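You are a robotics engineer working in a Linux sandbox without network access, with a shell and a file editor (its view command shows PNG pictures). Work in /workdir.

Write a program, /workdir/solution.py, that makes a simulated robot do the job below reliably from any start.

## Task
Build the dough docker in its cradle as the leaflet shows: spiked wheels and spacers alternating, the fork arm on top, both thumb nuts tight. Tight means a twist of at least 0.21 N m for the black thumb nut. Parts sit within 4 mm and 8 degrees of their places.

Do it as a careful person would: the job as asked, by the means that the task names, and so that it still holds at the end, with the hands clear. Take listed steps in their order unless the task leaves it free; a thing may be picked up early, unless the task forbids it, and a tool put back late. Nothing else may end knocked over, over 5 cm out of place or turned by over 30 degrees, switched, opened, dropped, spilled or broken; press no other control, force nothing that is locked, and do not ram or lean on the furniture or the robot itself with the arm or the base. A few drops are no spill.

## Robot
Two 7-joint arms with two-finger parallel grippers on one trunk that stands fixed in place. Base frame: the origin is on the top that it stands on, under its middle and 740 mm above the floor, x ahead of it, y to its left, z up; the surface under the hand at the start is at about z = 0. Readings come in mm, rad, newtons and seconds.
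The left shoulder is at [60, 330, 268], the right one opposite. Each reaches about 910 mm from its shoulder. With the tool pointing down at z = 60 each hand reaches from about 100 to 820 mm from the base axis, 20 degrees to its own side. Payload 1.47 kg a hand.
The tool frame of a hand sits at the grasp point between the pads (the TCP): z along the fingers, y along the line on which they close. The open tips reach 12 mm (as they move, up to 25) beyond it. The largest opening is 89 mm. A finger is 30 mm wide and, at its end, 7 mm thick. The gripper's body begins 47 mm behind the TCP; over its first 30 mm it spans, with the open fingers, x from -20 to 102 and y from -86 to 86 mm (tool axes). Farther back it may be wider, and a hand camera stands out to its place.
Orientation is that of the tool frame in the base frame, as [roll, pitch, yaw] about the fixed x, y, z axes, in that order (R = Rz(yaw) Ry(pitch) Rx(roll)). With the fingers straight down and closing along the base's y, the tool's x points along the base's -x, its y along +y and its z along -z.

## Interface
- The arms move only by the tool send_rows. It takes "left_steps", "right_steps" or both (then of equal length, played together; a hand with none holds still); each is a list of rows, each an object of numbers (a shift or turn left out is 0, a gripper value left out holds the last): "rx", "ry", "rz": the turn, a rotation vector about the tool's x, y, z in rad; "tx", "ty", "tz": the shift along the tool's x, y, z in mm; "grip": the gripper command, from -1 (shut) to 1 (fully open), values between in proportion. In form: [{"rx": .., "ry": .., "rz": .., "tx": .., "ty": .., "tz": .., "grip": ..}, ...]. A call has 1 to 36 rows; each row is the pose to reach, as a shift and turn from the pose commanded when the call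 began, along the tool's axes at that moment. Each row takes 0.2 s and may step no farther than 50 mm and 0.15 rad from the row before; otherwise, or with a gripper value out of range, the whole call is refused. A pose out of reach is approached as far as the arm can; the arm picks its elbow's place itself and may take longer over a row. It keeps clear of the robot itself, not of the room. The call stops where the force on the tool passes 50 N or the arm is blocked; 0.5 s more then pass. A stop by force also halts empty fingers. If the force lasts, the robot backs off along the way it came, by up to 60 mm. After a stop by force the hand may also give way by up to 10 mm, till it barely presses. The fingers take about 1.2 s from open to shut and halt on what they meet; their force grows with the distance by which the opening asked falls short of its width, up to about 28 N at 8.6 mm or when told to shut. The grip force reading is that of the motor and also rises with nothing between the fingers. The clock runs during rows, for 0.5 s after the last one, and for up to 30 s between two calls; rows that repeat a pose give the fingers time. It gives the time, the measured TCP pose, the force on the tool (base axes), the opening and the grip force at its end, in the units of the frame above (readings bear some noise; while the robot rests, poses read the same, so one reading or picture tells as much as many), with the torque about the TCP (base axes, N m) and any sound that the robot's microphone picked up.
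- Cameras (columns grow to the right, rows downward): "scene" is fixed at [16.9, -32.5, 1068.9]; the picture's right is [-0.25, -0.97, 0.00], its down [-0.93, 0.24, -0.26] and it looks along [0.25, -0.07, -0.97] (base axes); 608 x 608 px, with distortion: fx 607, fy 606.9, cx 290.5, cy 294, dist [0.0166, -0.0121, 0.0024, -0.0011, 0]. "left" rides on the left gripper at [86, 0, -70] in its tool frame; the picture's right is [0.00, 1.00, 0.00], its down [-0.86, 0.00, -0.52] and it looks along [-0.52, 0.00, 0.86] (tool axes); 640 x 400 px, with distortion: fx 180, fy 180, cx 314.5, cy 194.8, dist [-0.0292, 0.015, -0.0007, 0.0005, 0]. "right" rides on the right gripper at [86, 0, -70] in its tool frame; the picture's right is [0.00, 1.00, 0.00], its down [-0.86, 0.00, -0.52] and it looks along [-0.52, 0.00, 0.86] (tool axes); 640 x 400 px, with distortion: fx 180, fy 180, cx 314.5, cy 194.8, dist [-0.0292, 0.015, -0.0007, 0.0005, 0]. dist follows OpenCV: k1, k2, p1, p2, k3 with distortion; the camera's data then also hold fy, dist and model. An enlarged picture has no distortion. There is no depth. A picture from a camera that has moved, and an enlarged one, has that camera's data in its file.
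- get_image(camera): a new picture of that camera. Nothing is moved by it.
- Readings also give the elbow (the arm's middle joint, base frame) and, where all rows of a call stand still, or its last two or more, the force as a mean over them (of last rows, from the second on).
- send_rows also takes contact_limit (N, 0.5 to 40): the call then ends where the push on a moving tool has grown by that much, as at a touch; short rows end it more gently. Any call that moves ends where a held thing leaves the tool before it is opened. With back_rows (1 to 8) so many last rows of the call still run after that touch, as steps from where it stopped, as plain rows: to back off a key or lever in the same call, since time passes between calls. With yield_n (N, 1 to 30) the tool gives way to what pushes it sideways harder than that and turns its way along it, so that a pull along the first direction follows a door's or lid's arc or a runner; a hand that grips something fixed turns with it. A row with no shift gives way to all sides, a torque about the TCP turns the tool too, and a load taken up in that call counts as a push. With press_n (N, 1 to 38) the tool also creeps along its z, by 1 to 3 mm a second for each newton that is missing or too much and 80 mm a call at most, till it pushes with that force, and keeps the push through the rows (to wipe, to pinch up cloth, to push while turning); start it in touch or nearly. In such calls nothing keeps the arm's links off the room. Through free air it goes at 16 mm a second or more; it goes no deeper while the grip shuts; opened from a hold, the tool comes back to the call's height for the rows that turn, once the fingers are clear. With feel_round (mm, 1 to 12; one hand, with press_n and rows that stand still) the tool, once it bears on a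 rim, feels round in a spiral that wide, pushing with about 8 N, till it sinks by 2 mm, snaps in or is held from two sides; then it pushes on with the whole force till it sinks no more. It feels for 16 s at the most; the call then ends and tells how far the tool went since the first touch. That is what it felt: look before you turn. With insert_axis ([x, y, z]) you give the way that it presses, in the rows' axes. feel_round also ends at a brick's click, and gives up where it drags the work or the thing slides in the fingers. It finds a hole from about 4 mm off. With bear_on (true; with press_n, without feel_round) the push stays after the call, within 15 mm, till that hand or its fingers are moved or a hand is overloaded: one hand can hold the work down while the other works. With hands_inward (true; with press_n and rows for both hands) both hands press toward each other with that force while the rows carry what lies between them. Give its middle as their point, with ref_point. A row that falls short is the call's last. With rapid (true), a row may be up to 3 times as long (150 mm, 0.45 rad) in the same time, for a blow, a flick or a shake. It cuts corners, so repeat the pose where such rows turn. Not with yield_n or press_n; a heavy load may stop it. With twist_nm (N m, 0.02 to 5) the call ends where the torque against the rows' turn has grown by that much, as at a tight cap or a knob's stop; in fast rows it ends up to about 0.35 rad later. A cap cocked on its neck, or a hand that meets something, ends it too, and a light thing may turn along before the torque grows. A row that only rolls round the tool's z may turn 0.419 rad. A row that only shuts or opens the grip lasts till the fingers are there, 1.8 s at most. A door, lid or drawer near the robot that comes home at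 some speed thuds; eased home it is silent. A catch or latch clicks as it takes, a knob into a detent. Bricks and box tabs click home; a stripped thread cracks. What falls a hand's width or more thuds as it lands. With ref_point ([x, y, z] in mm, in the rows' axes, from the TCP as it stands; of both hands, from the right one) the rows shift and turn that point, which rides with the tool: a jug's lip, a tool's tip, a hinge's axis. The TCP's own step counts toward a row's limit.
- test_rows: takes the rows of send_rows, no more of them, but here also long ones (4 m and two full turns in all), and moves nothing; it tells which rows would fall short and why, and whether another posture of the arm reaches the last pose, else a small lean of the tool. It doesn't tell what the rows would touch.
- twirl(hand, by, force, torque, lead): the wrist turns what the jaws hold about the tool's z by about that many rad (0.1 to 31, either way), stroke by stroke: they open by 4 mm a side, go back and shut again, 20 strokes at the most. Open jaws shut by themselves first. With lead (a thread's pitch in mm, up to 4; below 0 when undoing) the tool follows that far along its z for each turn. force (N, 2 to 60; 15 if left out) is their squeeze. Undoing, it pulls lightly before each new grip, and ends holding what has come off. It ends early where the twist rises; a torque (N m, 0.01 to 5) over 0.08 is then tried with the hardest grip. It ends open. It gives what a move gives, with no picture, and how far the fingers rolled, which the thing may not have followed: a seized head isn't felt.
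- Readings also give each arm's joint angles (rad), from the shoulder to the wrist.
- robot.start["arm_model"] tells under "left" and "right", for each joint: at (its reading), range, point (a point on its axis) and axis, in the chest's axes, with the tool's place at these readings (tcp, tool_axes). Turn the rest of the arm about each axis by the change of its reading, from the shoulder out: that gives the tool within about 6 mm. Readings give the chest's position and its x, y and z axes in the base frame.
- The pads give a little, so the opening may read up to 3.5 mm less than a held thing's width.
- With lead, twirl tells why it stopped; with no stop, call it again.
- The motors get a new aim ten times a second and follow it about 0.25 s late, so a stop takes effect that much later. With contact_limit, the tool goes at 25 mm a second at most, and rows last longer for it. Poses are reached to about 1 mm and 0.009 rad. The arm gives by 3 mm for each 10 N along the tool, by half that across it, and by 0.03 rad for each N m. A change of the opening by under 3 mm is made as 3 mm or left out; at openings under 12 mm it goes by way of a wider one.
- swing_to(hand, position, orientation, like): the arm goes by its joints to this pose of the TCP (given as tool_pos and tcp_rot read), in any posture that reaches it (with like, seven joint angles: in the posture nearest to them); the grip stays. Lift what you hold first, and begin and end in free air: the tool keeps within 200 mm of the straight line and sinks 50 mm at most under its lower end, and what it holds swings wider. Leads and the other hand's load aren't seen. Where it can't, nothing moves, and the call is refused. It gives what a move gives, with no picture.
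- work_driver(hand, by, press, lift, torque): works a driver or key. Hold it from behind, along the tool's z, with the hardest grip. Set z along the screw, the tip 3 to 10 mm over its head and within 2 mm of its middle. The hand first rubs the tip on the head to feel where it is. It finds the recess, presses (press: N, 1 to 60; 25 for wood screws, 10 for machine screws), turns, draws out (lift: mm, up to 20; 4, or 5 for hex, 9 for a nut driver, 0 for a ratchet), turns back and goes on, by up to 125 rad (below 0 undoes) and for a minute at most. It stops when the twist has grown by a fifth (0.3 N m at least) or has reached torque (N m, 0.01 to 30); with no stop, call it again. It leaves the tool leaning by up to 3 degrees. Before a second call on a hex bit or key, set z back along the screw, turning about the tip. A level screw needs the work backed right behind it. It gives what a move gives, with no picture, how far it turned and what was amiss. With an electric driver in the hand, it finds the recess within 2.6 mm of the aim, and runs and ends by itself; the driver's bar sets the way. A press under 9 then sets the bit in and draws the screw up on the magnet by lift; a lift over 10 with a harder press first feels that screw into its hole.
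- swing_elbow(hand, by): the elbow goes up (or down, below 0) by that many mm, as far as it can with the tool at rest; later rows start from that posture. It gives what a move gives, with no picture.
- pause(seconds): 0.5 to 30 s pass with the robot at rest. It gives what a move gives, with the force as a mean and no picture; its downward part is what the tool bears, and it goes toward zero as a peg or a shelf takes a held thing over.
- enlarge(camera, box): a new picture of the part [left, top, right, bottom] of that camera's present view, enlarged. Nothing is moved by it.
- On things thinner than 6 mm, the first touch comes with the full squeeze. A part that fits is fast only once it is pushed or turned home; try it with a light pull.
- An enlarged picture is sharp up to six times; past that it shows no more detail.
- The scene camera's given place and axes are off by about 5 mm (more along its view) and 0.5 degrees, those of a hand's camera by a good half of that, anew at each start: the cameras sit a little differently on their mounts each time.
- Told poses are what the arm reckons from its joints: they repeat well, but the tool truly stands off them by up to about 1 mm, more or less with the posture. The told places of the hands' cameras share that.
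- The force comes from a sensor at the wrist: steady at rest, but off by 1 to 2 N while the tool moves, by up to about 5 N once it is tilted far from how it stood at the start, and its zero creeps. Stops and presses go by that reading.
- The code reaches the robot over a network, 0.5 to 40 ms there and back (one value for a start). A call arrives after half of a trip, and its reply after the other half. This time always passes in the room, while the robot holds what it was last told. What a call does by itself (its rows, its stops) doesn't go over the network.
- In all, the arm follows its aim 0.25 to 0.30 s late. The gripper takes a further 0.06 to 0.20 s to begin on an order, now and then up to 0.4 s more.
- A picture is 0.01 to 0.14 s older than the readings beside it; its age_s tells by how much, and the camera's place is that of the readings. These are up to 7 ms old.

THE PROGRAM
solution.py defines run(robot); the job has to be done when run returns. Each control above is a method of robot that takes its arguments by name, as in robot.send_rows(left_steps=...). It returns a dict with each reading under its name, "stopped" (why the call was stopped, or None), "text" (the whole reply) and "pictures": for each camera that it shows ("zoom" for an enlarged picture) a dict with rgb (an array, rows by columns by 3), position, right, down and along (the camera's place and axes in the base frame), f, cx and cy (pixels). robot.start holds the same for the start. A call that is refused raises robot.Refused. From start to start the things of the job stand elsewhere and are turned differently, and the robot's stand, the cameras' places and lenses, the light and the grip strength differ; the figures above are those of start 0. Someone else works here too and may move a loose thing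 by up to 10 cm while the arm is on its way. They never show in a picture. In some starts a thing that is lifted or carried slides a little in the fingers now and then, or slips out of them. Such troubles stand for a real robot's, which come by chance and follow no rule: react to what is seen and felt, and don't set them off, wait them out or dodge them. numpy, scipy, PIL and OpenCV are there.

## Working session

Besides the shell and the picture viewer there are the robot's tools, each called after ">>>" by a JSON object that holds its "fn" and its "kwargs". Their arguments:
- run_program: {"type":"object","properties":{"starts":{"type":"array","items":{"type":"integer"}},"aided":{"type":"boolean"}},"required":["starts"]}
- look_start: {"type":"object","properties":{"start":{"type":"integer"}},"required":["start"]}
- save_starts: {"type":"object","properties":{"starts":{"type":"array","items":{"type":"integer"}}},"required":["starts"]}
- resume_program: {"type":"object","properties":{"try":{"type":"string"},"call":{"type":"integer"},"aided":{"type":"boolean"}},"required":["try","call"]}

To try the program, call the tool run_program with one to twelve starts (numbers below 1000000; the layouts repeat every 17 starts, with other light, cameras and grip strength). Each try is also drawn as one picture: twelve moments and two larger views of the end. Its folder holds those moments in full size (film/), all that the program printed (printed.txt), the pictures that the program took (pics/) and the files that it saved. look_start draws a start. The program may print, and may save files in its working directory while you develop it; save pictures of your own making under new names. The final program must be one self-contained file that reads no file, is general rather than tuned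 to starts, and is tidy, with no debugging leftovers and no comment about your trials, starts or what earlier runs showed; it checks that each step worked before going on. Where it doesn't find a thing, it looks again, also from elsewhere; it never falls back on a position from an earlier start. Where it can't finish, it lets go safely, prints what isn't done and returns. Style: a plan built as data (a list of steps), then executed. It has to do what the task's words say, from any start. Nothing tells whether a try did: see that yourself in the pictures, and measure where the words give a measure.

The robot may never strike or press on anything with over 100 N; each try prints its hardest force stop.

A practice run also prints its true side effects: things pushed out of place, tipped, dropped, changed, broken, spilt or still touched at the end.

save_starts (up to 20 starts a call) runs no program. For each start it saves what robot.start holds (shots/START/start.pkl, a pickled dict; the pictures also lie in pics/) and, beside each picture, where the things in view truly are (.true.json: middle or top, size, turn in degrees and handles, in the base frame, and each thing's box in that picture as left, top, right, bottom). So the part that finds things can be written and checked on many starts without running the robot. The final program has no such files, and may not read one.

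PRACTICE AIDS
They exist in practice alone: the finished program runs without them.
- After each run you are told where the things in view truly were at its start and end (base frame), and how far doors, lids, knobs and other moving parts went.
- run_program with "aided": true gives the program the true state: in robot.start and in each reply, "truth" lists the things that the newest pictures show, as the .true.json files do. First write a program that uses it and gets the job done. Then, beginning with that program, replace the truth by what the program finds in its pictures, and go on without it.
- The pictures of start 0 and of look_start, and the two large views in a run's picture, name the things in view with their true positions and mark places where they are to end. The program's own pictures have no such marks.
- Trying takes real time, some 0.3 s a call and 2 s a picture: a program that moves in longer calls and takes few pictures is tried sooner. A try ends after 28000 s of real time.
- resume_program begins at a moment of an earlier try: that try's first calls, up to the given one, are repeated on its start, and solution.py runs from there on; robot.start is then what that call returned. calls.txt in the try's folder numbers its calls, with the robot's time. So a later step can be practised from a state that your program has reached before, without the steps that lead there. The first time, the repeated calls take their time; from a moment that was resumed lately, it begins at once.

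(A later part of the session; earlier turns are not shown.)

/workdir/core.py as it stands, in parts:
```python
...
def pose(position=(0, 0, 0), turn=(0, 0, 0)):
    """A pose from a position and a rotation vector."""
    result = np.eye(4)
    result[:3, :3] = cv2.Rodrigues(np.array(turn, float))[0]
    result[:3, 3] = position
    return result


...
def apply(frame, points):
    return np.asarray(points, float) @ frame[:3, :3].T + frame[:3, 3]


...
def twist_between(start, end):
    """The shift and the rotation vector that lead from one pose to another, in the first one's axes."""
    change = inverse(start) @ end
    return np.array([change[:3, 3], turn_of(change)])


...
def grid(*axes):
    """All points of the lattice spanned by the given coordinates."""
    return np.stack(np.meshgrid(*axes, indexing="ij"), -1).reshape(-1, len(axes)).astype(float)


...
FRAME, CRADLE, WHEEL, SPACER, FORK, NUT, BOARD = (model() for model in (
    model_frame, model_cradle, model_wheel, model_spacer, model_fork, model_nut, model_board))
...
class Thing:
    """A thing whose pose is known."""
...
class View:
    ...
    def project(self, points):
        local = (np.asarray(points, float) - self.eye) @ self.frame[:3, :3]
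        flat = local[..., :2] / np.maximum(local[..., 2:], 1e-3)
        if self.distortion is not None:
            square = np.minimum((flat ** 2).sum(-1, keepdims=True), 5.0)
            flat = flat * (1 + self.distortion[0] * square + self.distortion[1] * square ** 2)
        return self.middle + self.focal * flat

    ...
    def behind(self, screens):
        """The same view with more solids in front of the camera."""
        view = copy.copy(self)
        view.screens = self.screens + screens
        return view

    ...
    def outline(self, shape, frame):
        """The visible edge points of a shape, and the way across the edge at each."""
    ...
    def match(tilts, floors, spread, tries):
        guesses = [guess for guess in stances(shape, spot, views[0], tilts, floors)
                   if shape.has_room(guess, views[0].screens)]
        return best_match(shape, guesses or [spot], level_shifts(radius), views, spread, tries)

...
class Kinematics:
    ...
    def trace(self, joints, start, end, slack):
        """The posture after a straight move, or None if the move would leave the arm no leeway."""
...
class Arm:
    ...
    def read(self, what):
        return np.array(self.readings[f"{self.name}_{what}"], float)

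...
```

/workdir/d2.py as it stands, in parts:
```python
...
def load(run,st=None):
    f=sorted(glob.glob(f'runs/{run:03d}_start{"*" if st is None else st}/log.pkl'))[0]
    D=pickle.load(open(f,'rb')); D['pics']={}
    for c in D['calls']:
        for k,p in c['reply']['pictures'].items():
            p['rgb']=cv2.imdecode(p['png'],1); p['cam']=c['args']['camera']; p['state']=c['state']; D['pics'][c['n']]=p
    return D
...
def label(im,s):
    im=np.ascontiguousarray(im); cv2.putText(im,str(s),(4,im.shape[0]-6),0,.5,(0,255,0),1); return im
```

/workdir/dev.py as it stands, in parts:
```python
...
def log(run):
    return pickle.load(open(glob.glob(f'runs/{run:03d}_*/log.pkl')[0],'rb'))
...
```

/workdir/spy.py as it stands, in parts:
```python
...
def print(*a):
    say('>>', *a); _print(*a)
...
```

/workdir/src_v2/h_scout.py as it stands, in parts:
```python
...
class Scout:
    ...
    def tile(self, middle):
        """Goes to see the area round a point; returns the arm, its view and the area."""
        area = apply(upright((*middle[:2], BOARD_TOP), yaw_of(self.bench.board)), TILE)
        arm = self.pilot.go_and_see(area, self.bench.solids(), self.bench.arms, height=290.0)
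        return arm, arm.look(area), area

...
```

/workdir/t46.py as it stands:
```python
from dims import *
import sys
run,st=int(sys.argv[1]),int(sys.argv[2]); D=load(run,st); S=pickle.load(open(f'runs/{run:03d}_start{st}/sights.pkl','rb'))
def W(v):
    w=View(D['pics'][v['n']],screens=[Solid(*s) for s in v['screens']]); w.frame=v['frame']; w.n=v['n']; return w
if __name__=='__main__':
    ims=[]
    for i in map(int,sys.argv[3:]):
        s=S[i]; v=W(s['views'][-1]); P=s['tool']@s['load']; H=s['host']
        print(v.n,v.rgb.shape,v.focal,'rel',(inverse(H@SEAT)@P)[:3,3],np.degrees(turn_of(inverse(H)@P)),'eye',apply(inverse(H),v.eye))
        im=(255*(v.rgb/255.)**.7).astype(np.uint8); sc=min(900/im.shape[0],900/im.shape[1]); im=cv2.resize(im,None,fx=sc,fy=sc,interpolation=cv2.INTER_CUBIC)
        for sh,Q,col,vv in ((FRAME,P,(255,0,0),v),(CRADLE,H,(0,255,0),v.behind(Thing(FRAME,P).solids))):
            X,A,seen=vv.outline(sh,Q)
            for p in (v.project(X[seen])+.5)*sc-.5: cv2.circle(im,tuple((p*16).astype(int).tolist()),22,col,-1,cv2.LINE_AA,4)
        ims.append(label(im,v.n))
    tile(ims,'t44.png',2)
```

```bash
cd /workdir && cat > t49.py <<'EOF'
# zoom on both ends of the foot, with fit overlays; also the lookout view
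from t46 import *
def over(v,items,pts,pad,size=440):
    px=v.project(pts); lo=px.min(0)-pad; hi=px.max(0)+pad; sc=size/(hi-lo).max()
    M=np.array([[sc,0,-lo[0]*sc],[0,sc,-lo[1]*sc]])
    im=cv2.warpAffine((255*(v.rgb/255.)**.7).astype(np.uint8),M,(size,size),flags=cv2.INTER_CUBIC)
    for sh,Q,col,vv in items:
        X,A,seen=vv.outline(sh,Q)
        for p in (v.project(X[seen])-lo)*sc: cv2.circle(im,tuple((p*16).astype(int).tolist()),30,col,-1,cv2.LINE_AA,4)
    return label(im,v.n)
if __name__=='__main__':
  ims=[]
  for i in map(int,sys.argv[3:]):
    s=S[i]; v=W(s['views'][-1]); P=s['tool']@s['load']; H=s['host']
    items=((FRAME,P,(255,0,0),v),(CRADLE,H,(0,255,0),v.behind(Thing(FRAME,P).solids)))
    for x in (-45,45): ims.append(over(v,items,apply(H,grid((x-14,x+14),(-22,22),[8])),2))
    v=W(s['views'][0])
    for x in (-45,45): ims.append(over(v,((CRADLE,H,(0,255,0),v),),apply(H,grid((x-14,x+14),(-22,22),[8])),2))
  tile(ims,'t44.png',4)
EOF
python3 t49.py 38 131 1 4
```

```text
(no output)
```

View /workdir/t44.png

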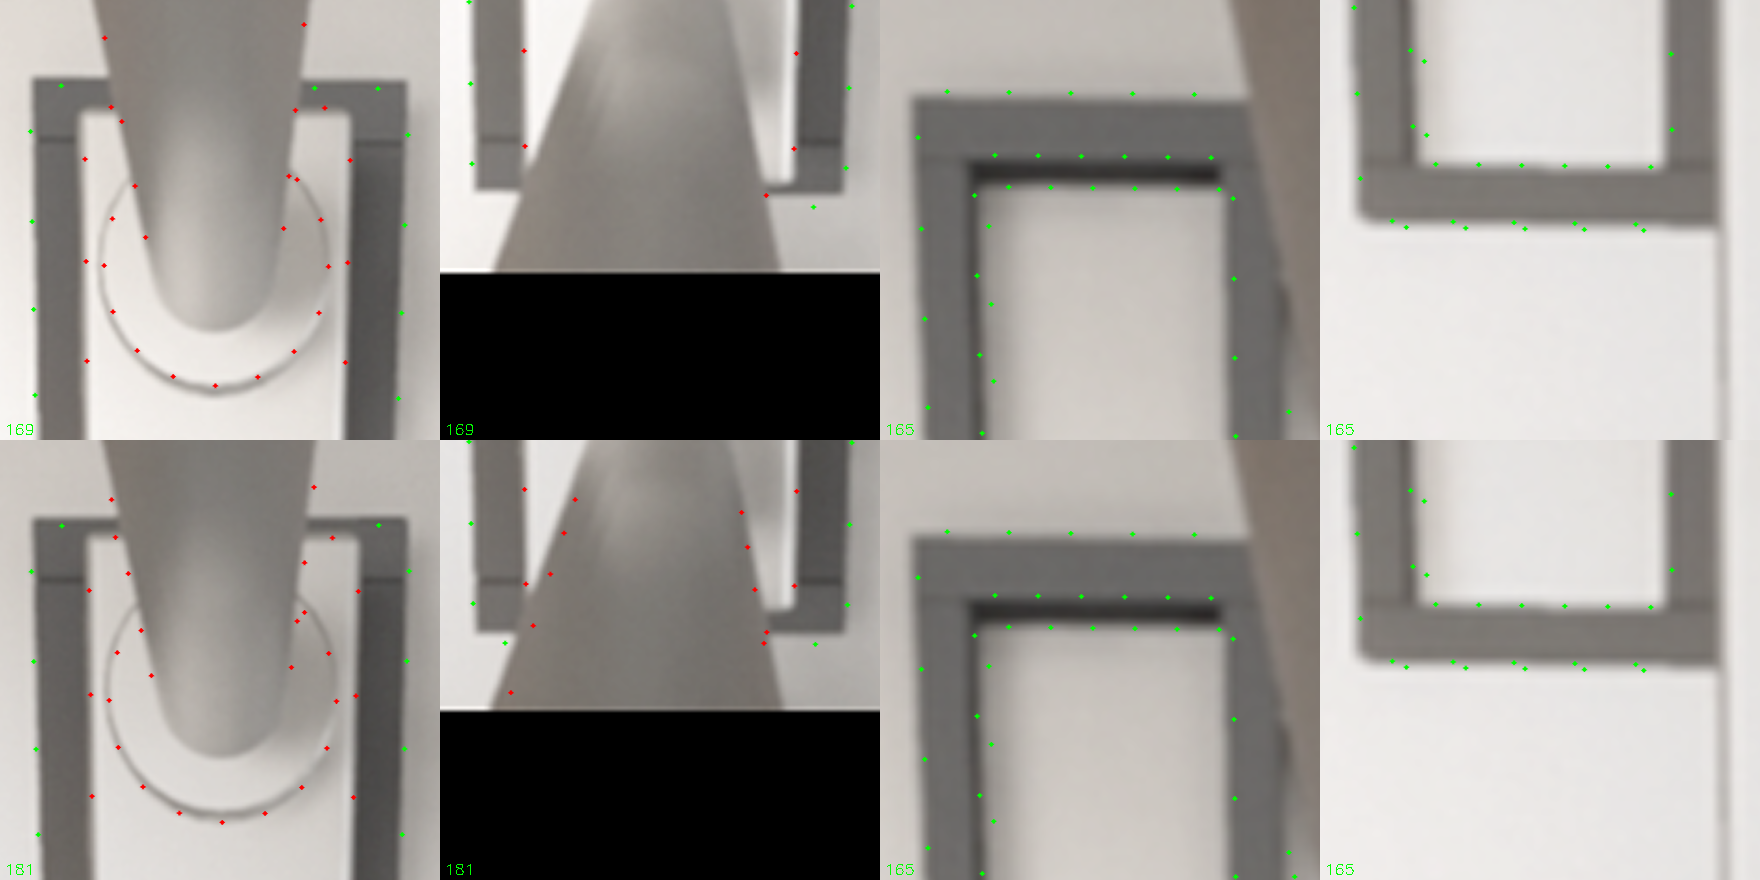

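```bash
cd /workdir && for d in runs/038_start* runs/036_start108; do echo "== $d $(awk '/PICK .* frame/{p=1} p{print} /CHECK frame/{exit}' $d/trace.txt | grep -c height) $(grep -m1 'PICK .* frame' $d/trace.txt | cut -c1-70)"; grep -E "CALIBRATE|LEVEL" $d/trace.txt | cut -c1-170; grep "follow cradle" $d/trace.txt | head -3 | cut -c1-110; done
```

```text
== runs/038_start119 1 PICK right frame [ 420.76 -464.91   18.  ] heading -90 tilt 33 [-36.05
CALIBRATE right [0.89, 0.82] [ 301.59 -226.22   23.  ] tilt 0.08 [-2.15  0.04 -1.02] [-0.27  0.41 -0.07]
CALIBRATE left [0.83, 0.79] [ 300.89 -225.84   23.  ] tilt 0.27 [ 3.32 -1.81 -0.62] [0.16 0.27 0.04]
LEVEL -0.0032298566058432954 [ 0.   -0.01 -0.05  1.74  2.56 -0.91 -0.11 -0.07 -0.17  0.1  -0.54  0.06  2.11 -0.41 -0.78  0.2   1.51]
follow cradle 0.91 [ 301.45 -226.15   23.04] by [ 0.56 -0.31  0.03] [ 0.05  0.06 -0.12]
follow cradle 0.88 [ 301.37 -225.65   23.1 ] by [-0.08  0.5   0.07] [ 0.19 -0.03 -0.16]
follow cradle 0.91 [ 301.49 -226.13   23.06] by [ 0.12 -0.48 -0.04] [-0.19 -0.06  0.22]
== runs/038_start120 1 PICK right frame [ 470.57 -464.49   18.  ] heading -90 tilt 33 [-36.05
CALIBRATE left [0.89, 0.83] [ 516.63 -243.45   23.  ] tilt 0.86 [ 1.87  1.23 -0.05] [-0.16  0.15 -0.14]
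CALIBRATE right [0.9, 0.84] [ 516.33 -243.08   23.  ] tilt 0.79 [-0.84  3.57 -2.65] [-0.06  0.33 -0.21]
LEVEL 2.6345679242037185 [-0.    2.07  2.9   2.61  3.98  2.25  2.84  2.66  3.04  3.22  2.84  2.76  2.22  1.86  2.78  1.92  2.32]
follow cradle 0.9 [ 515.73 -243.16   20.34] by [-0.6  -0.09 -0.02] [ 0.11 -0.14  0.08]
follow cradle 0.88 [ 515.28 -243.38   20.19] by [-0.45 -0.21 -0.15] [ 0.09 -0.51 -0.  ]
follow cradle 0.87 [ 515.34 -243.3    19.98] by [ 0.06  0.08 -0.22] [-0.02 -0.01 -0.04]
== runs/038_start122 1 PICK right frame [ 470.24 -515.4    18.  ] heading -90 tilt 33 [-36.05
CALIBRATE right [0.91, 0.59] [ 317.2  -232.15   23.  ] tilt 0.07 [ 0.11  3.71 -1.12] [-0.06  0.14 -0.34]
CALIBRATE left [0.9, 0.86] [ 317.51 -232.4    23.  ] tilt 0.18 [ 0.39 -0.44 -0.43] [ 0.07  0.19 -0.24]
LEVEL 0.5895001913709912 [0.   0.59 0.7  0.45 1.26 0.07 0.53 0.04 1.02 0.67 0.31 1.02 1.29 0.07 0.95 0.13 0.72 1.14]
follow cradle 0.88 [ 316.88 -232.47   22.41] by [-0.63 -0.06 -0.  ] [-0.02 -0.14 -0.07]
follow cradle 0.88 [ 316.8  -232.23   22.44] by [-0.08  0.24  0.03] [ 0.05 -0.16 -0.06]
follow cradle 0.87 [ 317.   -232.21   22.38] by [ 0.2   0.02 -0.06] [-0.08 -0.11  0.03]
== runs/038_start123 3 PICK right frame [ 419.62 -464.73   18.  ] heading -90 tilt 33 [-36.05
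CALIBRATE right [0.67, 0.9] [ 318.53 -125.11   23.  ] tilt 0.23 [ 0.06 -0.57 -1.02] [ 0.43  0.3  -0.08]
CALIBRATE left [0.91, 0.86] [ 317.89 -124.31   23.  ] tilt 0.13 [ 0.46  1.67 -0.66] [ 0.01 -0.2  -0.05]
LEVEL 0.9419814583906536 [ 0.    1.26  1.04  0.52  0.45  0.85  1.26  0.95  1.55  1.24 -0.17  1.45  0.87  1.2   2.03  0.94  0.94  0.73]
follow cradle 0.9 [ 318.23 -124.29   22.16] by [0.34 0.02 0.11] [-0.16  0.12 -0.03]
follow cradle 0.87 [ 318.06 -124.57   21.92] by [-0.17 -0.27 -0.24] [-0.2  -0.21  0.05]
follow cradle 0.87 [ 318.63 -124.3    22.03] by [0.56 0.26 0.11] [ 0.14 -0.17 -0.06]
== runs/038_start124 1 PICK right frame [ 419.68 -464.14   18.  ] heading -90 tilt 33 [-36.05
CALIBRATE left [0.92, 0.85] [ 333.69 -205.96   23.  ] tilt 0.26 [ 1.6  -1.78  0.29] [-0.02 -0.11 -0.32]
CALIBRATE right [0.92, 0.86] [ 333.66 -207.51   23.  ] tilt 0.13 [1.29 0.05 3.2 ] [ 0.12 -0.25  0.15]
LEVEL 0.630084323292941 [ 0.   -0.22 -0.12  0.71 -0.36  0.95 -0.55  0.85 -0.27  0.63  1.13  1.26  1.4   0.33  1.21  0.58  1.59  2.13]
follow cradle 0.92 [ 334.08 -207.03   22.39] by [0.42 0.48 0.02] [-0.02 -0.17  0.18]
follow cradle 0.92 [ 334.07 -206.89   22.57] by [-0.01  0.14  0.18] [ 0.   -0.05  0.01]
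follow cradle 0.92 [ 333.82 -207.08   22.63] by [-0.25 -0.19  0.05] [ 0.01 -0.1  -0.07]
== runs/038_start125 3 PICK right frame [ 420.64 -566.64   18.  ] heading -90 tilt 33 [-36.05
CALIBRATE right [0.69, 0.92] [ 344.21 -322.18   23.  ] tilt 0.30 [ 0.15 -1.66  3.82] [ 0.04 -0.16  0.19]
CALIBRATE left [0.89, 0.82] [ 345.17 -321.58   23.  ] tilt 0.13 [ 1.82 -1.11 -1.4 ] [ 0.19 -0.08 -0.01]
LEVEL 1.428187606242357 [-0.    1.67  0.46  1.58  1.86  0.67  1.85  0.82  2.19  1.    1.33  1.57  1.53  0.11  1.84  0.54  1.43  2.41]
follow cradle 0.91 [ 344.94 -322.6    21.69] by [-0.23 -1.02  0.12] [ 0.04  0.27 -0.23]
follow cradle 0.9 [ 344.76 -322.54   21.68] by [-0.18  0.06 -0.01] [ 0.05  0.17 -0.13]
follow cradle 0.87 [ 344.56 -321.94   22.2 ] by [-0.2   0.6   0.52] [-0.02 -0.5   0.01]
== runs/038_start126 2 PICK right frame [ 469.51 -464.29   18.  ] heading -90 tilt 33 [-36.05
CALIBRATE right [0.88, 0.81] [ 385.81 -231.75   23.  ] tilt 0.05 [-0.76  1.31  4.05] [-0.   -0.08 -0.02]
CALIBRATE left [0.91, 0.85] [ 386.61 -232.84   23.  ] tilt 0.10 [ 2.48  1.1  -0.74] [-0.09  0.16 -0.19]
LEVEL 0.3536720533042388 [-0.    0.07  0.38  0.54  0.22  0.87  0.14  0.49  0.31  0.91  0.32  0.77  0.42  1.73  0.25  0.22  1.05]
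follow cradle 0.87 [ 385.93 -231.97   22.66] by [-0.67  0.87  0.01] [ 0.   -0.04  0.  ]
follow cradle 0.88 [ 385.99 -232.13   22.67] by [ 0.06 -0.15  0.01] [-0.15  0.04  0.  ]
follow cradle 0.87 [ 385.9  -232.27   22.3 ] by [-0.09 -0.14 -0.36] [-0.06 -0.1   0.02]
== runs/038_start127 2 PICK right frame [ 420.91 -464.23   18.  ] heading -90 tilt 33 [-36.05
CALIBRATE right [0.91, 0.84] [ 305.26 -149.45   23.  ] tilt 0.19 [ 0.95  2.06 -0.71] [ 0.    0.03 -0.31]
CALIBRATE left [0.9, 0.81] [ 305.69 -150.76   23.  ] tilt 0.39 [-2.05  2.18  0.87] [0.25 0.23 0.23]
LEVEL 0.45515770892503227 [-0.    0.7   1.42  0.99  0.16  0.81  0.18  0.79  0.44  0.21  0.47  0.46  0.4   0.19  0.87 -0.25  0.63  1.45]
follow cradle 0.91 [ 305.7  -149.72   22.58] by [0.01 1.04 0.04] [-0.03  0.01  0.02]
follow cradle 0.89 [ 305.85 -150.13   22.87] by [ 0.15 -0.41  0.28] [-0.05 -0.18 -0.07]
follow cradle 0.86 [ 305.24 -149.92   22.6 ] by [-0.61  0.21 -0.26] [-0.17 -0.08  0.09]
== runs/038_start131 18 PICK right frame [ 421.04 -463.46   18.  ] heading -90 tilt 17 [-15.41
CALIBRATE left [0.91, 0.84] [ 359.   -188.16   23.  ] tilt 0.18 [-1.53 -0.18 -2.93] [-0.21  0.1   0.17]
CALIBRATE right [0.87, 0.81] [ 358.12 -184.74   23.  ] tilt 0.22 [1.37 0.9  3.29] [ 0.01  0.18 -0.68]
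LEVEL 1.5562976685634133 [ 0.    1.56  1.82  1.89  2.74  1.18  2.08  2.11  1.31  1.54  0.98 -0.12  1.75  1.73 -0.45  1.64  1.76 -0.73]
follow cradle 0.9 [ 357.37 -185.96   21.4 ] by [-0.75 -1.22 -0.04] [ 0.02 -0.13  0.07]
follow cradle 0.88 [ 357.33 -186.52   21.68] by [-0.04 -0.56  0.28] [ 0.27 -0.09 -0.07]
follow cradle 0.85 [ 357.5  -186.76   21.5 ] by [ 0.17 -0.24 -0.18] [ 0.09  0.21 -0.14]
== runs/038_start132 1 PICK right frame [ 420.43 -465.51   18.  ] heading -90 tilt 33 [-36.05
CALIBRATE right [0.86, 0.79] [ 323.79 -215.77   23.  ] tilt 0.12 [ 3.63 -1.13 -1.89] [-0.23 -0.16 -0.08]
CALIBRATE left [0.86, 0.82] [ 324.42 -214.83   23.  ] tilt 0.08 [ 0.36 -1.46 -1.08] [ 0.   -0.37  0.02]
LEVEL 0.54202680440563 [-0.    0.45  1.4   0.82  0.2   1.32 -0.2   1.59 -0.23  1.4   0.79  0.86  0.07  1.17  1.63  0.51  0.48  0.54]
follow cradle 0.87 [ 324.07 -215.85   22.48] by [-0.35 -1.03  0.02] [-0.06  0.02  0.04]
follow cradle 0.86 [ 323.59 -215.79   22.87] by [-0.47  0.06  0.4 ] [-0.01 -0.23 -0.03]
follow cradle 0.84 [ 323.53 -215.99   22.87] by [-0.06 -0.2  -0.  ] [-0.14 -0.25 -0.09]
== runs/038_start134 1 PICK right frame [ 469.96 -414.57   18.  ] heading -90 tilt 33 [-36.05
CALIBRATE left [0.84, 0.79] [ 391.17 -183.81   23.  ] tilt 0.21 [-0.72  0.9   3.8 ] [0.08 0.17 0.11]
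CALIBRATE right [0.92, 0.85] [ 392.12 -184.17   23.  ] tilt 0.03 [0.22 0.23 0.87] [-0.2  -0.08 -0.01]
LEVEL 0.0425978857368019 [ 0.    0.32  0.58  1.03 -0.13 -0.54 -0.21 -0.37  0.38  0.99  0.    0.14  0.34  0.08 -0.16 -1.09  0.63]
follow cradle 0.95 [ 391.99 -184.38   22.94] by [-0.14 -0.21 -0.02] [ 0.2  -0.18  0.02]
follow cradle 0.94 [ 392.16 -184.43   22.8 ] by [ 0.17 -0.05 -0.14] [-0.21 -0.01 -0.12]
follow cradle 0.94 [ 391.89 -184.3    22.83] by [-0.27  0.13  0.03] [ 0.07 -0.    0.06]
== runs/038_start135 1 PICK right frame [ 470.89 -564.69   18.  ] heading -90 tilt 33 [-36.05
CALIBRATE right [0.92, 0.86] [ 350.53 -256.73   23.  ] tilt 0.01 [2.57 2.48 2.85] [-0.08 -0.08 -0.02]
CALIBRATE left [0.89, 0.81] [ 349.17 -255.85   23.  ] tilt 0.22 [-0.44  3.58 -4.6 ] [ 0.17 -0.07  0.03]
LEVEL 0.44092098554999026 [ 0.    0.33  0.54  0.05  0.59  0.34  0.23 -0.3   0.92  0.74  0.57  0.07  0.91  0.54  0.98  0.15  1.03]
follow cradle 0.94 [ 350.26 -256.88   22.53] by [ 1.09 -1.03 -0.03] [-0.09 -0.21  0.  ]
follow cradle 0.92 [ 350.17 -257.23   22.19] by [-0.08 -0.36 -0.33] [-0.19 -0.14  0.09]
follow cradle 0.93 [ 350.14 -257.04   22.2 ] by [-0.04  0.19  0.01] [-0.1  -0.05 -0.04]
== runs/036_start108 46 PICK right frame [ 419.41 -566.19   18.  ] heading -90 tilt 33 [-36.05
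CALIBRATE right [0.91, 0.85] [ 343.45 -321.75   23.01] tilt 0.11 [-2.48  0.77  3.78] [ 0.12 -0.    0.01]
CALIBRATE left [0.9, 0.83] [ 345.04 -321.21   23.  ] tilt 0.06 [2.08 1.33 2.92] [ 0.26  0.2  -0.11]
LEVEL 0.5898533580208642 [-0.    0.17  1.68  0.99  0.81  1.97  0.59 -0.68  0.09  0.54  0.17  0.91  0.26  0.86 -0.69  0.87  1.05  1.68]
follow cradle 0.91 [ 342.96 -322.76   22.41] by [-2.08 -1.55  0.  ] [ 0.12  0.05 -0.22]
follow cradle 0.87 [ 343.34 -322.6    22.19] by [ 0.38  0.16 -0.23] [-0.24 -0.46  0.13]
follow cradle 0.8 [ 343.37 -322.15   21.88] by [ 0.04  0.45 -0.31] [-0.02 -0.05 -0.31]
```

```bash
cd /workdir && cat > t50.py <<'EOF'
# commanded vs told pose around the frame taps
from d2 import *
import sys
def told(s,h): return pose(s[h+'_tool_pos'],Rotation.from_euler('xyz',s[h+'_tcp_rot']).as_rotvec())
for a in sys.argv[1:]:
    run,st=map(int,a.split(':')); D=pickle.load(open(f'runs/{run:03d}_start{st}/log.pkl','rb')); aim={}; n=0; on=False
    for c in D['calls']:
        A=c['args']
        if c['call']=='swing_to': aim[A['hand']]=pose(A['position'],Rotation.from_euler('xyz',A['orientation']).as_rotvec())
        elif c['call']=='send_rows':
            h='left' if 'left_steps' in A else 'right'; r=A[h+'_steps'][-1]
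            if h not in aim: continue
            if r.get('grip')==-1: on=True
            elif 'grip' in r and on: break
            aim[h]=aim[h]@pose([r.get(k,0) for k in('tx','ty','tz')],[r.get(k,0) for k in('rx','ry','rz')])
            T=told(c['state'],h); tw=twist_between(aim[h],T)
            if on and n<12:
                n+=1; print(st,c['n'],A.get('contact_limit'),len(A[h+'_steps']),'move',np.array([r.get(k,0) for k in('tx','ty','tz')]),np.array([r.get(k,0) for k in('rx','ry','rz')])*1000,'res',T[:3,3]-aim[h][:3,3],tw[1]*1000,(c['reply']['stopped'] or '')[100:260])
            if c['reply']['stopped']: aim[h]=T
EOF
python3 t50.py 38:131 38:127 38:119 38:125 38:126 | cut -c1-260
```

```text
131 161 None 1 move [0 0 0] [0 0 0] res [ 0.05 -0.14  0.24] [-3.26 -0.81  0.85] 
131 162 7.0 3 move [  7.32  -0.04 -23.91] [0. 0. 0.] res [-0.42  0.08 -0.06] [-3.26 -0.81  0.85] 
131 163 None 5 move [  36.37   -0.19 -118.84] [0. 0. 0.] res [-0.48  0.28  0.35] [-2.67 -0.82 -1.06] 
131 166 None 4 move [ 69.2  -44.43  21.49] [ 0. -0. -0.] res [ 0.08 -0.28 -0.2 ] [ 2.69 -1.76  0.82] 
131 168 7.0 13 move [-34.     0.56 118.4 ] [  2.43 -20.16   1.41] res [-0.59 -0.36  0.36] [-0.29  2.41  1.37] 
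131 170 7.0 1 move [-5.91  0.63  7.38] [ 4.77 39.75  5.19] res [-0.13  0.15 -0.3 ] [ 1.37  0.67 -2.17] 
131 171 4.0 10 move [-6.27  0.25 18.99] [0. 0. 0.] res [ 0.25 -0.29  8.6 ] [1.42 2.7  0.66] pose now lies on the row's line, as far along as the tool got
131 172 7.0 2 move [  5.97  -0.23 -17.47] [0. 0. 0.] res [-0.71  0.28  0.33] [-0.37 -2.02 -1.87] 
131 174 7.0 1 move [ 1.71 -0.62  6.38] [ -5.92 -25.45   1.24] res [-0.89 -0.1   0.03] [ 1.78 -2.56 -3.87] 
131 175 4.0 10 move [-5.72  0.17 19.16] [ 0. -0.  0.] res [-0.84  0.26 13.43] [ 1.78 -2.56 -3.87] pose now lies on the row's line, as far along as the tool got
131 176 7.0 2 move [  3.28  -0.11 -12.99] [ 0. -0.  0.] res [ 0.34 -0.56  0.02] [ 2. -0. -0.] 
131 178 7.0 1 move [-3.03  0.11  7.32] [ 0.86 -1.18  1.12] res [-0.09  0.06  0.  ] [-0.86  1.18 -1.12] 
127 124 None 1 move [0 0 0] [0 0 0] res [-0.16  0.15 -0.17] [-1.43 -3.3   0.65] 
127 125 7.0 3 move [ 13.72   0.03 -20.9 ] [-0. -0. -0.] res [-0.38 -0.07  0.23] [-0.33 -5.3  -1.03] 
127 126 None 6 move [  69.83    0.17 -106.35] [-0. -0. -0.] res [-0.39 -0.55  0.01] [-0.33 -5.3  -1.03] 
127 130 None 4 move [ 61.   -44.43  39.12] [ 0. -0. -0.] res [ 0.26 -0.6   0.45] [-2.52  1.36 -0.59] 
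127 133 7.0 13 move [-66.13  -0.48 104.93] [ 7.85 -0.44  9.3 ] res [0.03 0.47 0.37] [-0.98  3.77 -4.05] 
127 136 7.0 1 move [-3.97 -0.04  6.23] [ 3.4   0.86 -0.14] res [ 0.2  -0.08  0.35] [-4.38  2.9  -3.91] 
127 138 4.0 10 move [-10.98   0.19  16.71] [-0. -0. -0.] res [ 0.36 -0.05 12.15] [-6.56  3.9  -3.91] pose now lies on the row's line, as far along as the tool got
127 140 7.0 2 move [  8.36  -0.14 -12.41] [-0. -0. -0.] res [0.05 0.2  0.04] [ 6.1  -7.99  1.7 ] 
127 143 7.0 1 move [-3.47 -0.29  5.94] [-0.48  0.41 -0.46] res [ 0.34 -0.05  0.11] [ 5.58 -8.41  2.16] 
127 145 4.0 10 move [-10.97   0.2   16.72] [-0. -0. -0.] res [0.01 0.08 4.51] [ 5.58 -6.41  2.15]  pose now lies on the row's line, as far along as the tool got
119 264 None 1 move [0 0 0] [0 0 0] res [-0.5  -0.18  0.05] [-4.44 -1.76 -0.63] 
119 265 7.0 3 move [ 13.72   0.08 -20.9 ] [-0.  0.  0.] res [-0.7  -0.24  0.35] [-5.54 -2.76  1.04] 
119 266 None 6 move [  69.63    0.38 -106.04] [-0.  0.  0.] res [-0.91  0.09  0.29] [-3.54 -2.76  1.04] 
119 269 None 4 move [ 61.   -44.43  39.12] [ 0.  0. -0.] res [-0.28 -0.28  0.08] [-3.52 -0.82 -0.33] 
119 271 7.0 13 move [-66.49  -1.17 104.6 ] [0.32 6.41 8.13] res [-0.69  0.15  0.22] [-3.39 -2.28  1.63] 
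119 273 7.0 1 move [-4.16  0.8   5.85] [ 5.37 -1.57 -4.85] res [-1.03  0.54 -0.3 ] [-0.84  6.3   2.28] 
119 274 4.0 10 move [-11.02   0.07  16.69] [-0. -0.  0.] res [-0.77 -0.06  4.5 ] [-0.84  4.3   2.29]  pose now lies on the row's line, as far along as the tool got
125 123 None 1 move [0 0 0] [0 0 0] res [ 0.08 -0.02 -0.21] [0.8  1.64 4.32] 
125 124 7.0 3 move [ 13.72  -0.03 -20.9 ] [ 0.  0. -0.] res [ 0.26 -0.16 -0.01] [1.35 0.64 3.49] 
125 125 None 6 move [  69.83   -0.17 -106.35] [ 0.  0. -0.] res [-0.15 -0.47  0.57] [ 0.81 -0.36  4.33] 
125 128 None 4 move [ 60.37 -44.43  40.09] [ 0.  0. -0.] res [0.21 0.22 0.02] [-1.62  1.17  0.92] 
125 130 7.0 13 move [-70.     0.48 104.85] [-7.91 11.01 -3.01] res [ 0.56 -0.87  0.09] [ 4.38 -1.85  2.26] 
125 132 7.0 1 move [-0.96 -0.3   2.96] [ 2.91 19.49 -0.81] res [ 0.28  0.53 -0.42] [ 1.43 -3.33  3.12] 
125 133 4.0 11 move [-11.51  -0.04  16.36] [-0. -0. -0.] res [ 0.19 -0.04 12.68] [ 1.43 -1.33  3.12] pose now lies on the row's line, as far along as the tool got
125 134 7.0 2 move [  8.44   0.03 -11.71] [-0. -0. -0.] res [ 0.17 -0.35 -0.53] [-1.15  0.    1.64] 
125 136 7.0 1 move [-2.74  0.85  5.95] [ 0.85 -2.9   1.24] res [-0.54  0.11  0.31] [-1.85  0.9  -1.24] 
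125 137 4.0 10 move [-11.53  -0.07  16.34] [0. 0. 0.] res [0.04 0.55 7.21] [-1.84  7.9  -1.24] pose now lies on the row's line, as far along as the tool got
125 138 7.0 2 move [ 10.82   0.07 -16.17] [0. 0. 0.] res [-0.16 -1.25 -0.25] [ 2. -5.  0.] 
125 140 7.0 1 move [-4.42 -0.01  4.88] [  1.74 -43.91  -1.29] res [ 0.15 -1.01 -0.11] [ 1.21 -7.08  3.01] 
126 125 None 1 move [0 0 0] [0 0 0] res [ 0.23  0.59 -0.07] [-3.32 -3.49  0.48] 
126 126 7.0 3 move [ 13.7   -0.03 -20.91] [ 0.  0. -0.] res [ 0.06 -0.52 -0.27] [ 0.57 -0.48  2.14] 
126 127 None 6 move [  69.67   -0.17 -106.33] [ 0.  0. -0.] res [-0.16 -0.28 -0.19] [ 0.57 -0.48  2.14] 
126 131 None 4 move [ 60.82 -44.43  39.39] [0. 0. 0.] res [0.42 0.07 0.02] [-0.02  1.74 -0.91] 
126 133 7.0 13 move [-67.4    1.13 103.91] [13.02  4.61  3.15] res [ 0.09 -0.11  0.37] [-4.59 -2.87  0.13] 
126 135 7.0 1 move [-3.99  0.06  6.55] [ 1.96 -2.63  4.91] res [ 0.24  0.38 -0.47] [ 0.7  -1.19 -0.57] 
126 136 4.0 11 move [-10.96   0.21  16.73] [ 0. -0. -0.] res [-0.1   0.41 12.03] [ 0.7  -3.19 -0.54] pose now lies on the row's line, as far along as the tool got
126 137 7.0 2 move [  8.4   -0.16 -12.52] [ 0. -0. -0.] res [ 0.53 -0.36  0.72] [ 0. -0.  0.] 
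126 139 7.0 1 move [-3.67 -0.16  6.01] [-1.35  0.93 -3.32] res [ 0.53 -0.36  0.66] [ 1.35 -0.93  3.32] 
126 140 4.0 10 move [-10.96   0.18  16.73] [0. 0. 0.] res [0.27 0.14 4.36] [1.35 0.07 3.3 ]  pose now lies on the row's line, as far along as the tool got
```

```bash
cd /workdir && cat > t51.py <<'EOF'
import glob,re,collections,numpy as np,sys
R=collections.defaultdict(list)
for d in sorted(glob.glob('runs/*_start*')):
    run=int(d[5:8])
    if run<int(sys.argv[1]): continue
    try: L=open(d+'/trace.txt').read().split('\n')
    except: continue
    hs=[];name=None
    for l in L:
        if l.startswith('PICK'): name=l.split()[2]
        m=re.match(r'height (\S+) of (\S+) (\S+)',l)
        if m: hs.append(float(m[1])-float(m[2])-float(m[3]))
        if l.startswith('CHECK') and hs: R[name].append((d[5:],hs)); hs=[]
for k,v in R.items():
    ok=np.array([h[-1] for _,h in v]); miss=np.array([x for _,h in v for x in h[:-1]]); n=np.array([len(h) for _,h in v])
    print(k,len(v),'taps',dict(sorted(collections.Counter(n.tolist()).items())),'ok pct',np.percentile(ok,[0,5,50,95,100]).round(1),'miss low',np.sort(miss)[:14].round(1))
EOF
python3 t51.py 32
```

```text
frame 45 taps {1: 31, 2: 5, 3: 2, 5: 1, 8: 1, 10: 3, 18: 1, 46: 1} ok pct [-0.7 -0.3  0.5  1.9  2.3] miss low [2.6 2.7 2.8 2.8 2.8 2.9 2.9 3.  3.  3.4 3.5 3.5 3.5 3.5]
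spiked 275 taps {1: 264, 2: 6, 3: 4, 5: 1} ok pct [-2.2 -1.4 -0.2  0.4  1.1] miss low [10.9 11.3 30.3 30.5 30.7 30.7 31.2 40.4 43.1 43.1 43.4 43.5 43.9 44.1]
spacer 239 taps {1: 208, 2: 8, 3: 13, 4: 1, 5: 5, 7: 1, 8: 1, 12: 1, 13: 1} ok pct [-1.6 -1.3 -0.2  0.5  1.7] miss low [ 4.5  4.6  4.7  4.8 16.2 19.9 20.1 20.1 20.1 21.1 22.9 24.  39.4 39.6]
fork 34 taps {1: 29, 2: 1, 3: 4} ok pct [-0.4 -0.4  0.3  1.3  1.4] miss low [ 2.8  3.6 12.8 15.9 16.1 16.5 17.  17.9 18.1]
thumb 68 taps {1: 62, 2: 4, 3: 1, 6: 1} ok pct [-0.9 -0.4  0.2  0.9  1.3] miss low [-0.8  3.6  4.   4.5  4.6  4.7  4.7  4.8  4.8  4.9  5.2]
```

```bash
cd /workdir && for s in 135 134 125; do echo "=== $s"; grep -n ">>" runs/038_start$s/trace.txt; done; grep -n -B14 -A14 ">> Trouble" runs/038_start135/trace.txt | cut -c1-210
```

```text
=== 135
708:>> Trouble with the thumb nut tight on the post: the right hand met something on its way down.
819:>> The dough docker is built.
=== 134
1018:>> Trouble with the thumb nut tight on the post: the fingers shut to 0 mm, which is not the thumb nut.
1076:>> The dough docker is built.
=== 125
650:>> Trouble with the fork arm on the studs: the fork arm slipped out of the fingers.
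809:>> The dough docker is built.
694-CHECK thumb nut tight on the axle 0.88 [ 0.45 -1.18  0.07] [-0.01 -0.15  0.  ]
695-PICK right thumb nut [ 158.23 -116.85    8.54] heading -7 tilt 45 [-10.5    0.    19.66] 30.0
696-#519 1236s swing r  [164.8, -118.1, 257.8] F [0.0, -0.1, 0.9] M [-0.01, -0.11, -0.03] w 45.1 0.0
697-#520 1238s send_ r  [164.8, -118.1, 257.8] F [0.1, -0.1, 0.7] M [-0.01, -0.07, -0.02] w 42.4 0.0
698-#521 enlarge right 
699-follow thumb nut 0.8 [ 157.94 -116.77    8.85] by [-0.29  0.08  0.3 ] [ 0.02  0.03 -0.  ]
700-#522 test_rows  every row is in reach
701-#523 1246s send_ r {'contact_limit': 7.0} [164.9, -117.8, 75.2] F [-0.1, 0.1, 1.1] M [-0.03, -0.13, -0.01] w 42.4 0.1
702-#524 enlarge right 
703-follow thumb nut 0.92 [ 157.96 -116.84    9.88] by [ 0.02 -0.07  1.03] [-0.04 -0.12  0.  ]
704-#525 test_rows  every row is in reach
705-#526 1247s send_ r {'contact_limit': 7.0} [164.5, -118.3, 56.3] F [-0.2, -0.1, 1.2] M [-0.01, -0.16, -0.02] w 42.4 0.1
706-#527 test_rows  every row is in reach
707-#528 1250s send_ r {'contact_limit': 5.0} [166.4, -115.0, 34.5] F [-0.1, -0.3, 0.9] M [0.01, -0.13, -0.03] w 42.4 0.0 the right forearm leant on something, up to 56 N hardest press of base, trunk or arm so 
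708:>> Trouble with the thumb nut tight on the post: the right hand met something on its way down.
709-#529 test_rows  every row is in reach
710-#530 1252s send_ r {'contact_limit': 7.0} [166.1, -116.2, 58.8] F [-0.2, -0.2, 0.7] M [-0.01, -0.11, -0.03] w 42.4 0.0 the right forearm leant on something, up to 12 N hardest press of base, trunk or arm so
711-#531 test_rows  every row is in reach
712-#532 1254s send_ r  [163.5, -117.7, 256.8] F [-0.2, 0.0, 0.9] M [-0.02, -0.13, -0.01] w 42.4 0.1 hardest press of base, trunk or arm so far: 54 N stops so far: 1
713-#533 1256s swing r  [142.9, -129.7, 289.7] F [-0.1, -0.1, 0.6] M [-0.01, -0.02, -0.01] w 42.4 0.0 hardest press of base, trunk or arm so far: 54 N stops so far: 1
714-#534 enlarge right 
715-hints thumb nut True []
716-hints thumb nut False [(np.float64(0.51), [155.0, -119.0, 21.0]), (np.float64(0.51), [155.0, -119.0, 21.0]), (np.float64(0.04), [288.0, -73.0, 11.0]), (np.float64(0.03), [61.0, 18.0, 34.0])]
717-#535 1261s swing r  [194.9, -95.8, 254.8] F [-0.1, -0.5, 0.3] M [0.05, -0.04, -0.01] w 42.4 0.0 hardest press of base, trunk or arm so far: 54 N stops so far: 1
718-#536 enlarge right 
719-#537 1266s swing r  [227.6, -160.8, 254.8] F [-0.1, -0.1, 0.6] M [0.0, -0.03, -0.01] w 42.4 0.0 hardest press of base, trunk or arm so far: 54 N stops so far: 1
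720-#538 enlarge right 
721-EXAMINE thumb nut 0.85 [ 158.38 -116.81    9.02] yaw 0.1 tilt 179.1
722-PICK right thumb nut [ 158.38 -116.81    9.02] heading 10 tilt 45 [-10.5   -0.    19.16] 30.0
```

```bash
cd /workdir && grep -l "leant\|hardest press" runs/03[0-9]_*/trace.txt; grep -h "leant" runs/03[0-9]_*/trace.txt | cut -c1-330; tail -5 runs/038_start135/printed.txt; sed -n 722,760p runs/038_start135/trace.txt | cut -c1-150
```

```text
runs/038_start135/trace.txt
#528 1250s send_ r {'contact_limit': 5.0} [166.4, -115.0, 34.5] F [-0.1, -0.3, 0.9] M [0.01, -0.13, -0.03] w 42.4 0.0 the right forearm leant on something, up to 56 N hardest press of base, trunk or arm so far: 54 N stops so far: 1 stopped in row 10 (right hand): the arm was blocked (forearm on something outside); the commanded 
#530 1252s send_ r {'contact_limit': 7.0} [166.1, -116.2, 58.8] F [-0.2, -0.2, 0.7] M [-0.01, -0.11, -0.03] w 42.4 0.0 the right forearm leant on something, up to 12 N hardest press of base, trunk or arm so far: 54 N stops so far: 1
Trouble with the thumb nut tight on the post: the right hand met something on its way down.
The dough docker is built.
PICK right thumb nut [ 158.38 -116.81    9.02] heading 10 tilt 45 [-10.5   -0.    19.16] 30.0
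#539 1278s swing r  [164.8, -115.4, 257.1] F [0.0, -0.2, 1.1] M [0.04, -0.14, -0.03] w 42.4 0.1 hardest press of base, trunk or arm so far: 54 N stops
#540 enlarge right 
follow thumb nut 0.79 [ 158.4  -116.99    9.21] by [ 0.02 -0.18  0.2 ] [ 0.03 -0.02  0.  ]
#541 test_rows  every row is in reach
#542 1286s send_ r {'contact_limit': 7.0} [164.9, -115.7, 75.7] F [-0.2, -0.2, 1.1] M [0.02, -0.15, -0.01] w 42.4 0.1 hardest press of base, trunk or 
#543 enlarge right 
follow thumb nut 0.83 [ 158.05 -116.95    9.61] by [-0.35  0.04  0.4 ] [-0.05 -0.05 -0.  ]
#544 test_rows  every row is in reach
#545 1287s send_ r {'contact_limit': 7.0} [164.1, -115.9, 55.5] F [-0.4, -0.2, 0.9] M [0.02, -0.14, -0.01] w 42.4 0.0 hardest press of base, trunk or 
#546 test_rows  every row is in reach
#547 1290s send_ r {'contact_limit': 5.0} [163.9, -115.9, 31.1] F [-0.3, -0.2, 0.9] M [0.03, -0.15, -0.02] w 42.4 0.2 hardest press of base, trunk or 
#548 1291s send_ r  [164.0, -115.9, 31.0] F [-0.3, -0.3, 1.0] M [0.05, -0.16, -0.03] w 30.1 27.8 hardest press of base, trunk or arm so far: 54 N stop
#549 test_rows  every row is in reach
#550 1293s send_ r {'contact_limit': 7.0} [164.2, -116.1, 55.3] F [-0.2, -0.2, 0.5] M [0.02, -0.11, -0.03] w 30.1 27.2 hardest press of base, trunk or
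#551 test_rows  every row is in reach
#552 1296s send_ r  [164.5, -116.3, 257.9] F [0.0, 0.1, 0.6] M [0.0, -0.1, -0.01] w 30.1 27.7 hardest press of base, trunk or arm so far: 54 N stops s
LAY [234.39  30.18  36.79] tilt 95
#553 1299s swing r  [244.6, 48.5, 257.0] F [-0.1, -0.4, 0.7] M [0.1, -0.08, 0.0] w 30.1 28.3 hardest press of base, trunk or arm so far: 54 N stops so
#554 1307s send_ r {'contact_limit': 7.0} [244.5, 48.5, 69.7] F [-0.3, -0.4, 0.7] M [0.1, -0.09, 0.02] w 30.1 27.8 hardest press of base, trunk or arm
#555 1310s send_ r {'contact_limit': 5.0} [244.4, 48.7, 44.6] F [-0.4, -0.3, 0.6] M [0.1, -0.09, 0.01] w 30.1 27.7 hardest press of base, trunk or arm
#556 1311s send_ r  [244.4, 48.7, 44.6] F [-0.2, -0.5, 0.8] M [0.12, -0.07, -0.01] w 41.9 0.2 hardest press of base, trunk or arm so far: 54 N stops s
#557 1313s send_ r {'contact_limit': 7.0} [244.2, 48.4, 69.5] F [-0.3, -0.3, 0.4] M [0.05, -0.07, 0.01] w 41.9 0.1 hardest press of base, trunk or arm
#558 1315s send_ r  [244.4, 47.9, 256.9] F [0.0, -0.3, 0.3] M [0.06, -0.04, -0.02] w 41.9 0.0 hardest press of base, trunk or arm so far: 54 N stops s
#559 1317s swing r  [211.4, -9.0, 254.6] F [-0.4, -0.3, 0.5] M [0.04, -0.07, 0.0] w 41.9 0.1 hardest press of base, trunk or arm so far: 54 N stops so
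#560 enlarge right 
#561 1321s swing r  [230.8, -79.4, 254.9] F [-0.3, -0.2, 0.5] M [0.01, -0.05, 0.0] w 41.9 0.1 hardest press of base, trunk or arm so far: 54 N stops s
#562 enlarge right 
EXAMINE thumb nut 0.8 [233.99  31.19  29.3 ] yaw 151.4 tilt 90.1
PICK left thumb nut [233.99  31.19  29.3 ] heading 61 tilt 30 [ 1.5   0.   16.66] 30.0
#563 1328s swing r  [224.2, -468.9, 389.2] F [-0.1, -0.2, 0.3] M [0.02, -0.04, -0.01] w 41.9 0.1 hardest press of base, trunk or arm so far: 54 N stop
#564 1330s swing l  [230.2, 24.8, 257.6] F [-0.6, 0.8, 0.4] M [-0.16, -0.07, -0.07] w 88.8 0.0 hardest press of base, trunk or arm so far: 54 N stops 
#565 1332s send_ l  [230.3, 24.9, 257.7] F [-0.7, 0.8, 0.6] M [-0.16, -0.08, -0.07] w 41.9 0.0 hardest press of base, trunk or arm so far: 54 N stops 
#566 enlarge left 
follow thumb nut 0.85 [232.79  32.24  29.1 ] by [-1.2   1.05 -0.2 ] [-0.02  0.04 -0.  ]
#567 1340s send_ l {'contact_limit': 7.0} [229.3, 25.9, 89.2] F [-1.0, 0.8, 0.7] M [-0.18, -0.11, -0.1] w 41.9 0.1 hardest press of base, trunk or arm
#568 enlarge left 
follow thumb nut 0.8 [232.89  32.15  29.08] by [ 0.1  -0.08 -0.02] [ 0.    0.06 -0.  ]
#569 1341s send_ l {'contact_limit': 7.0} [229.2, 26.2, 69.2] F [-0.6, 0.6, 0.5] M [-0.15, -0.08, -0.07] w 41.9 0.0 hardest press of base, trunk or ar
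```

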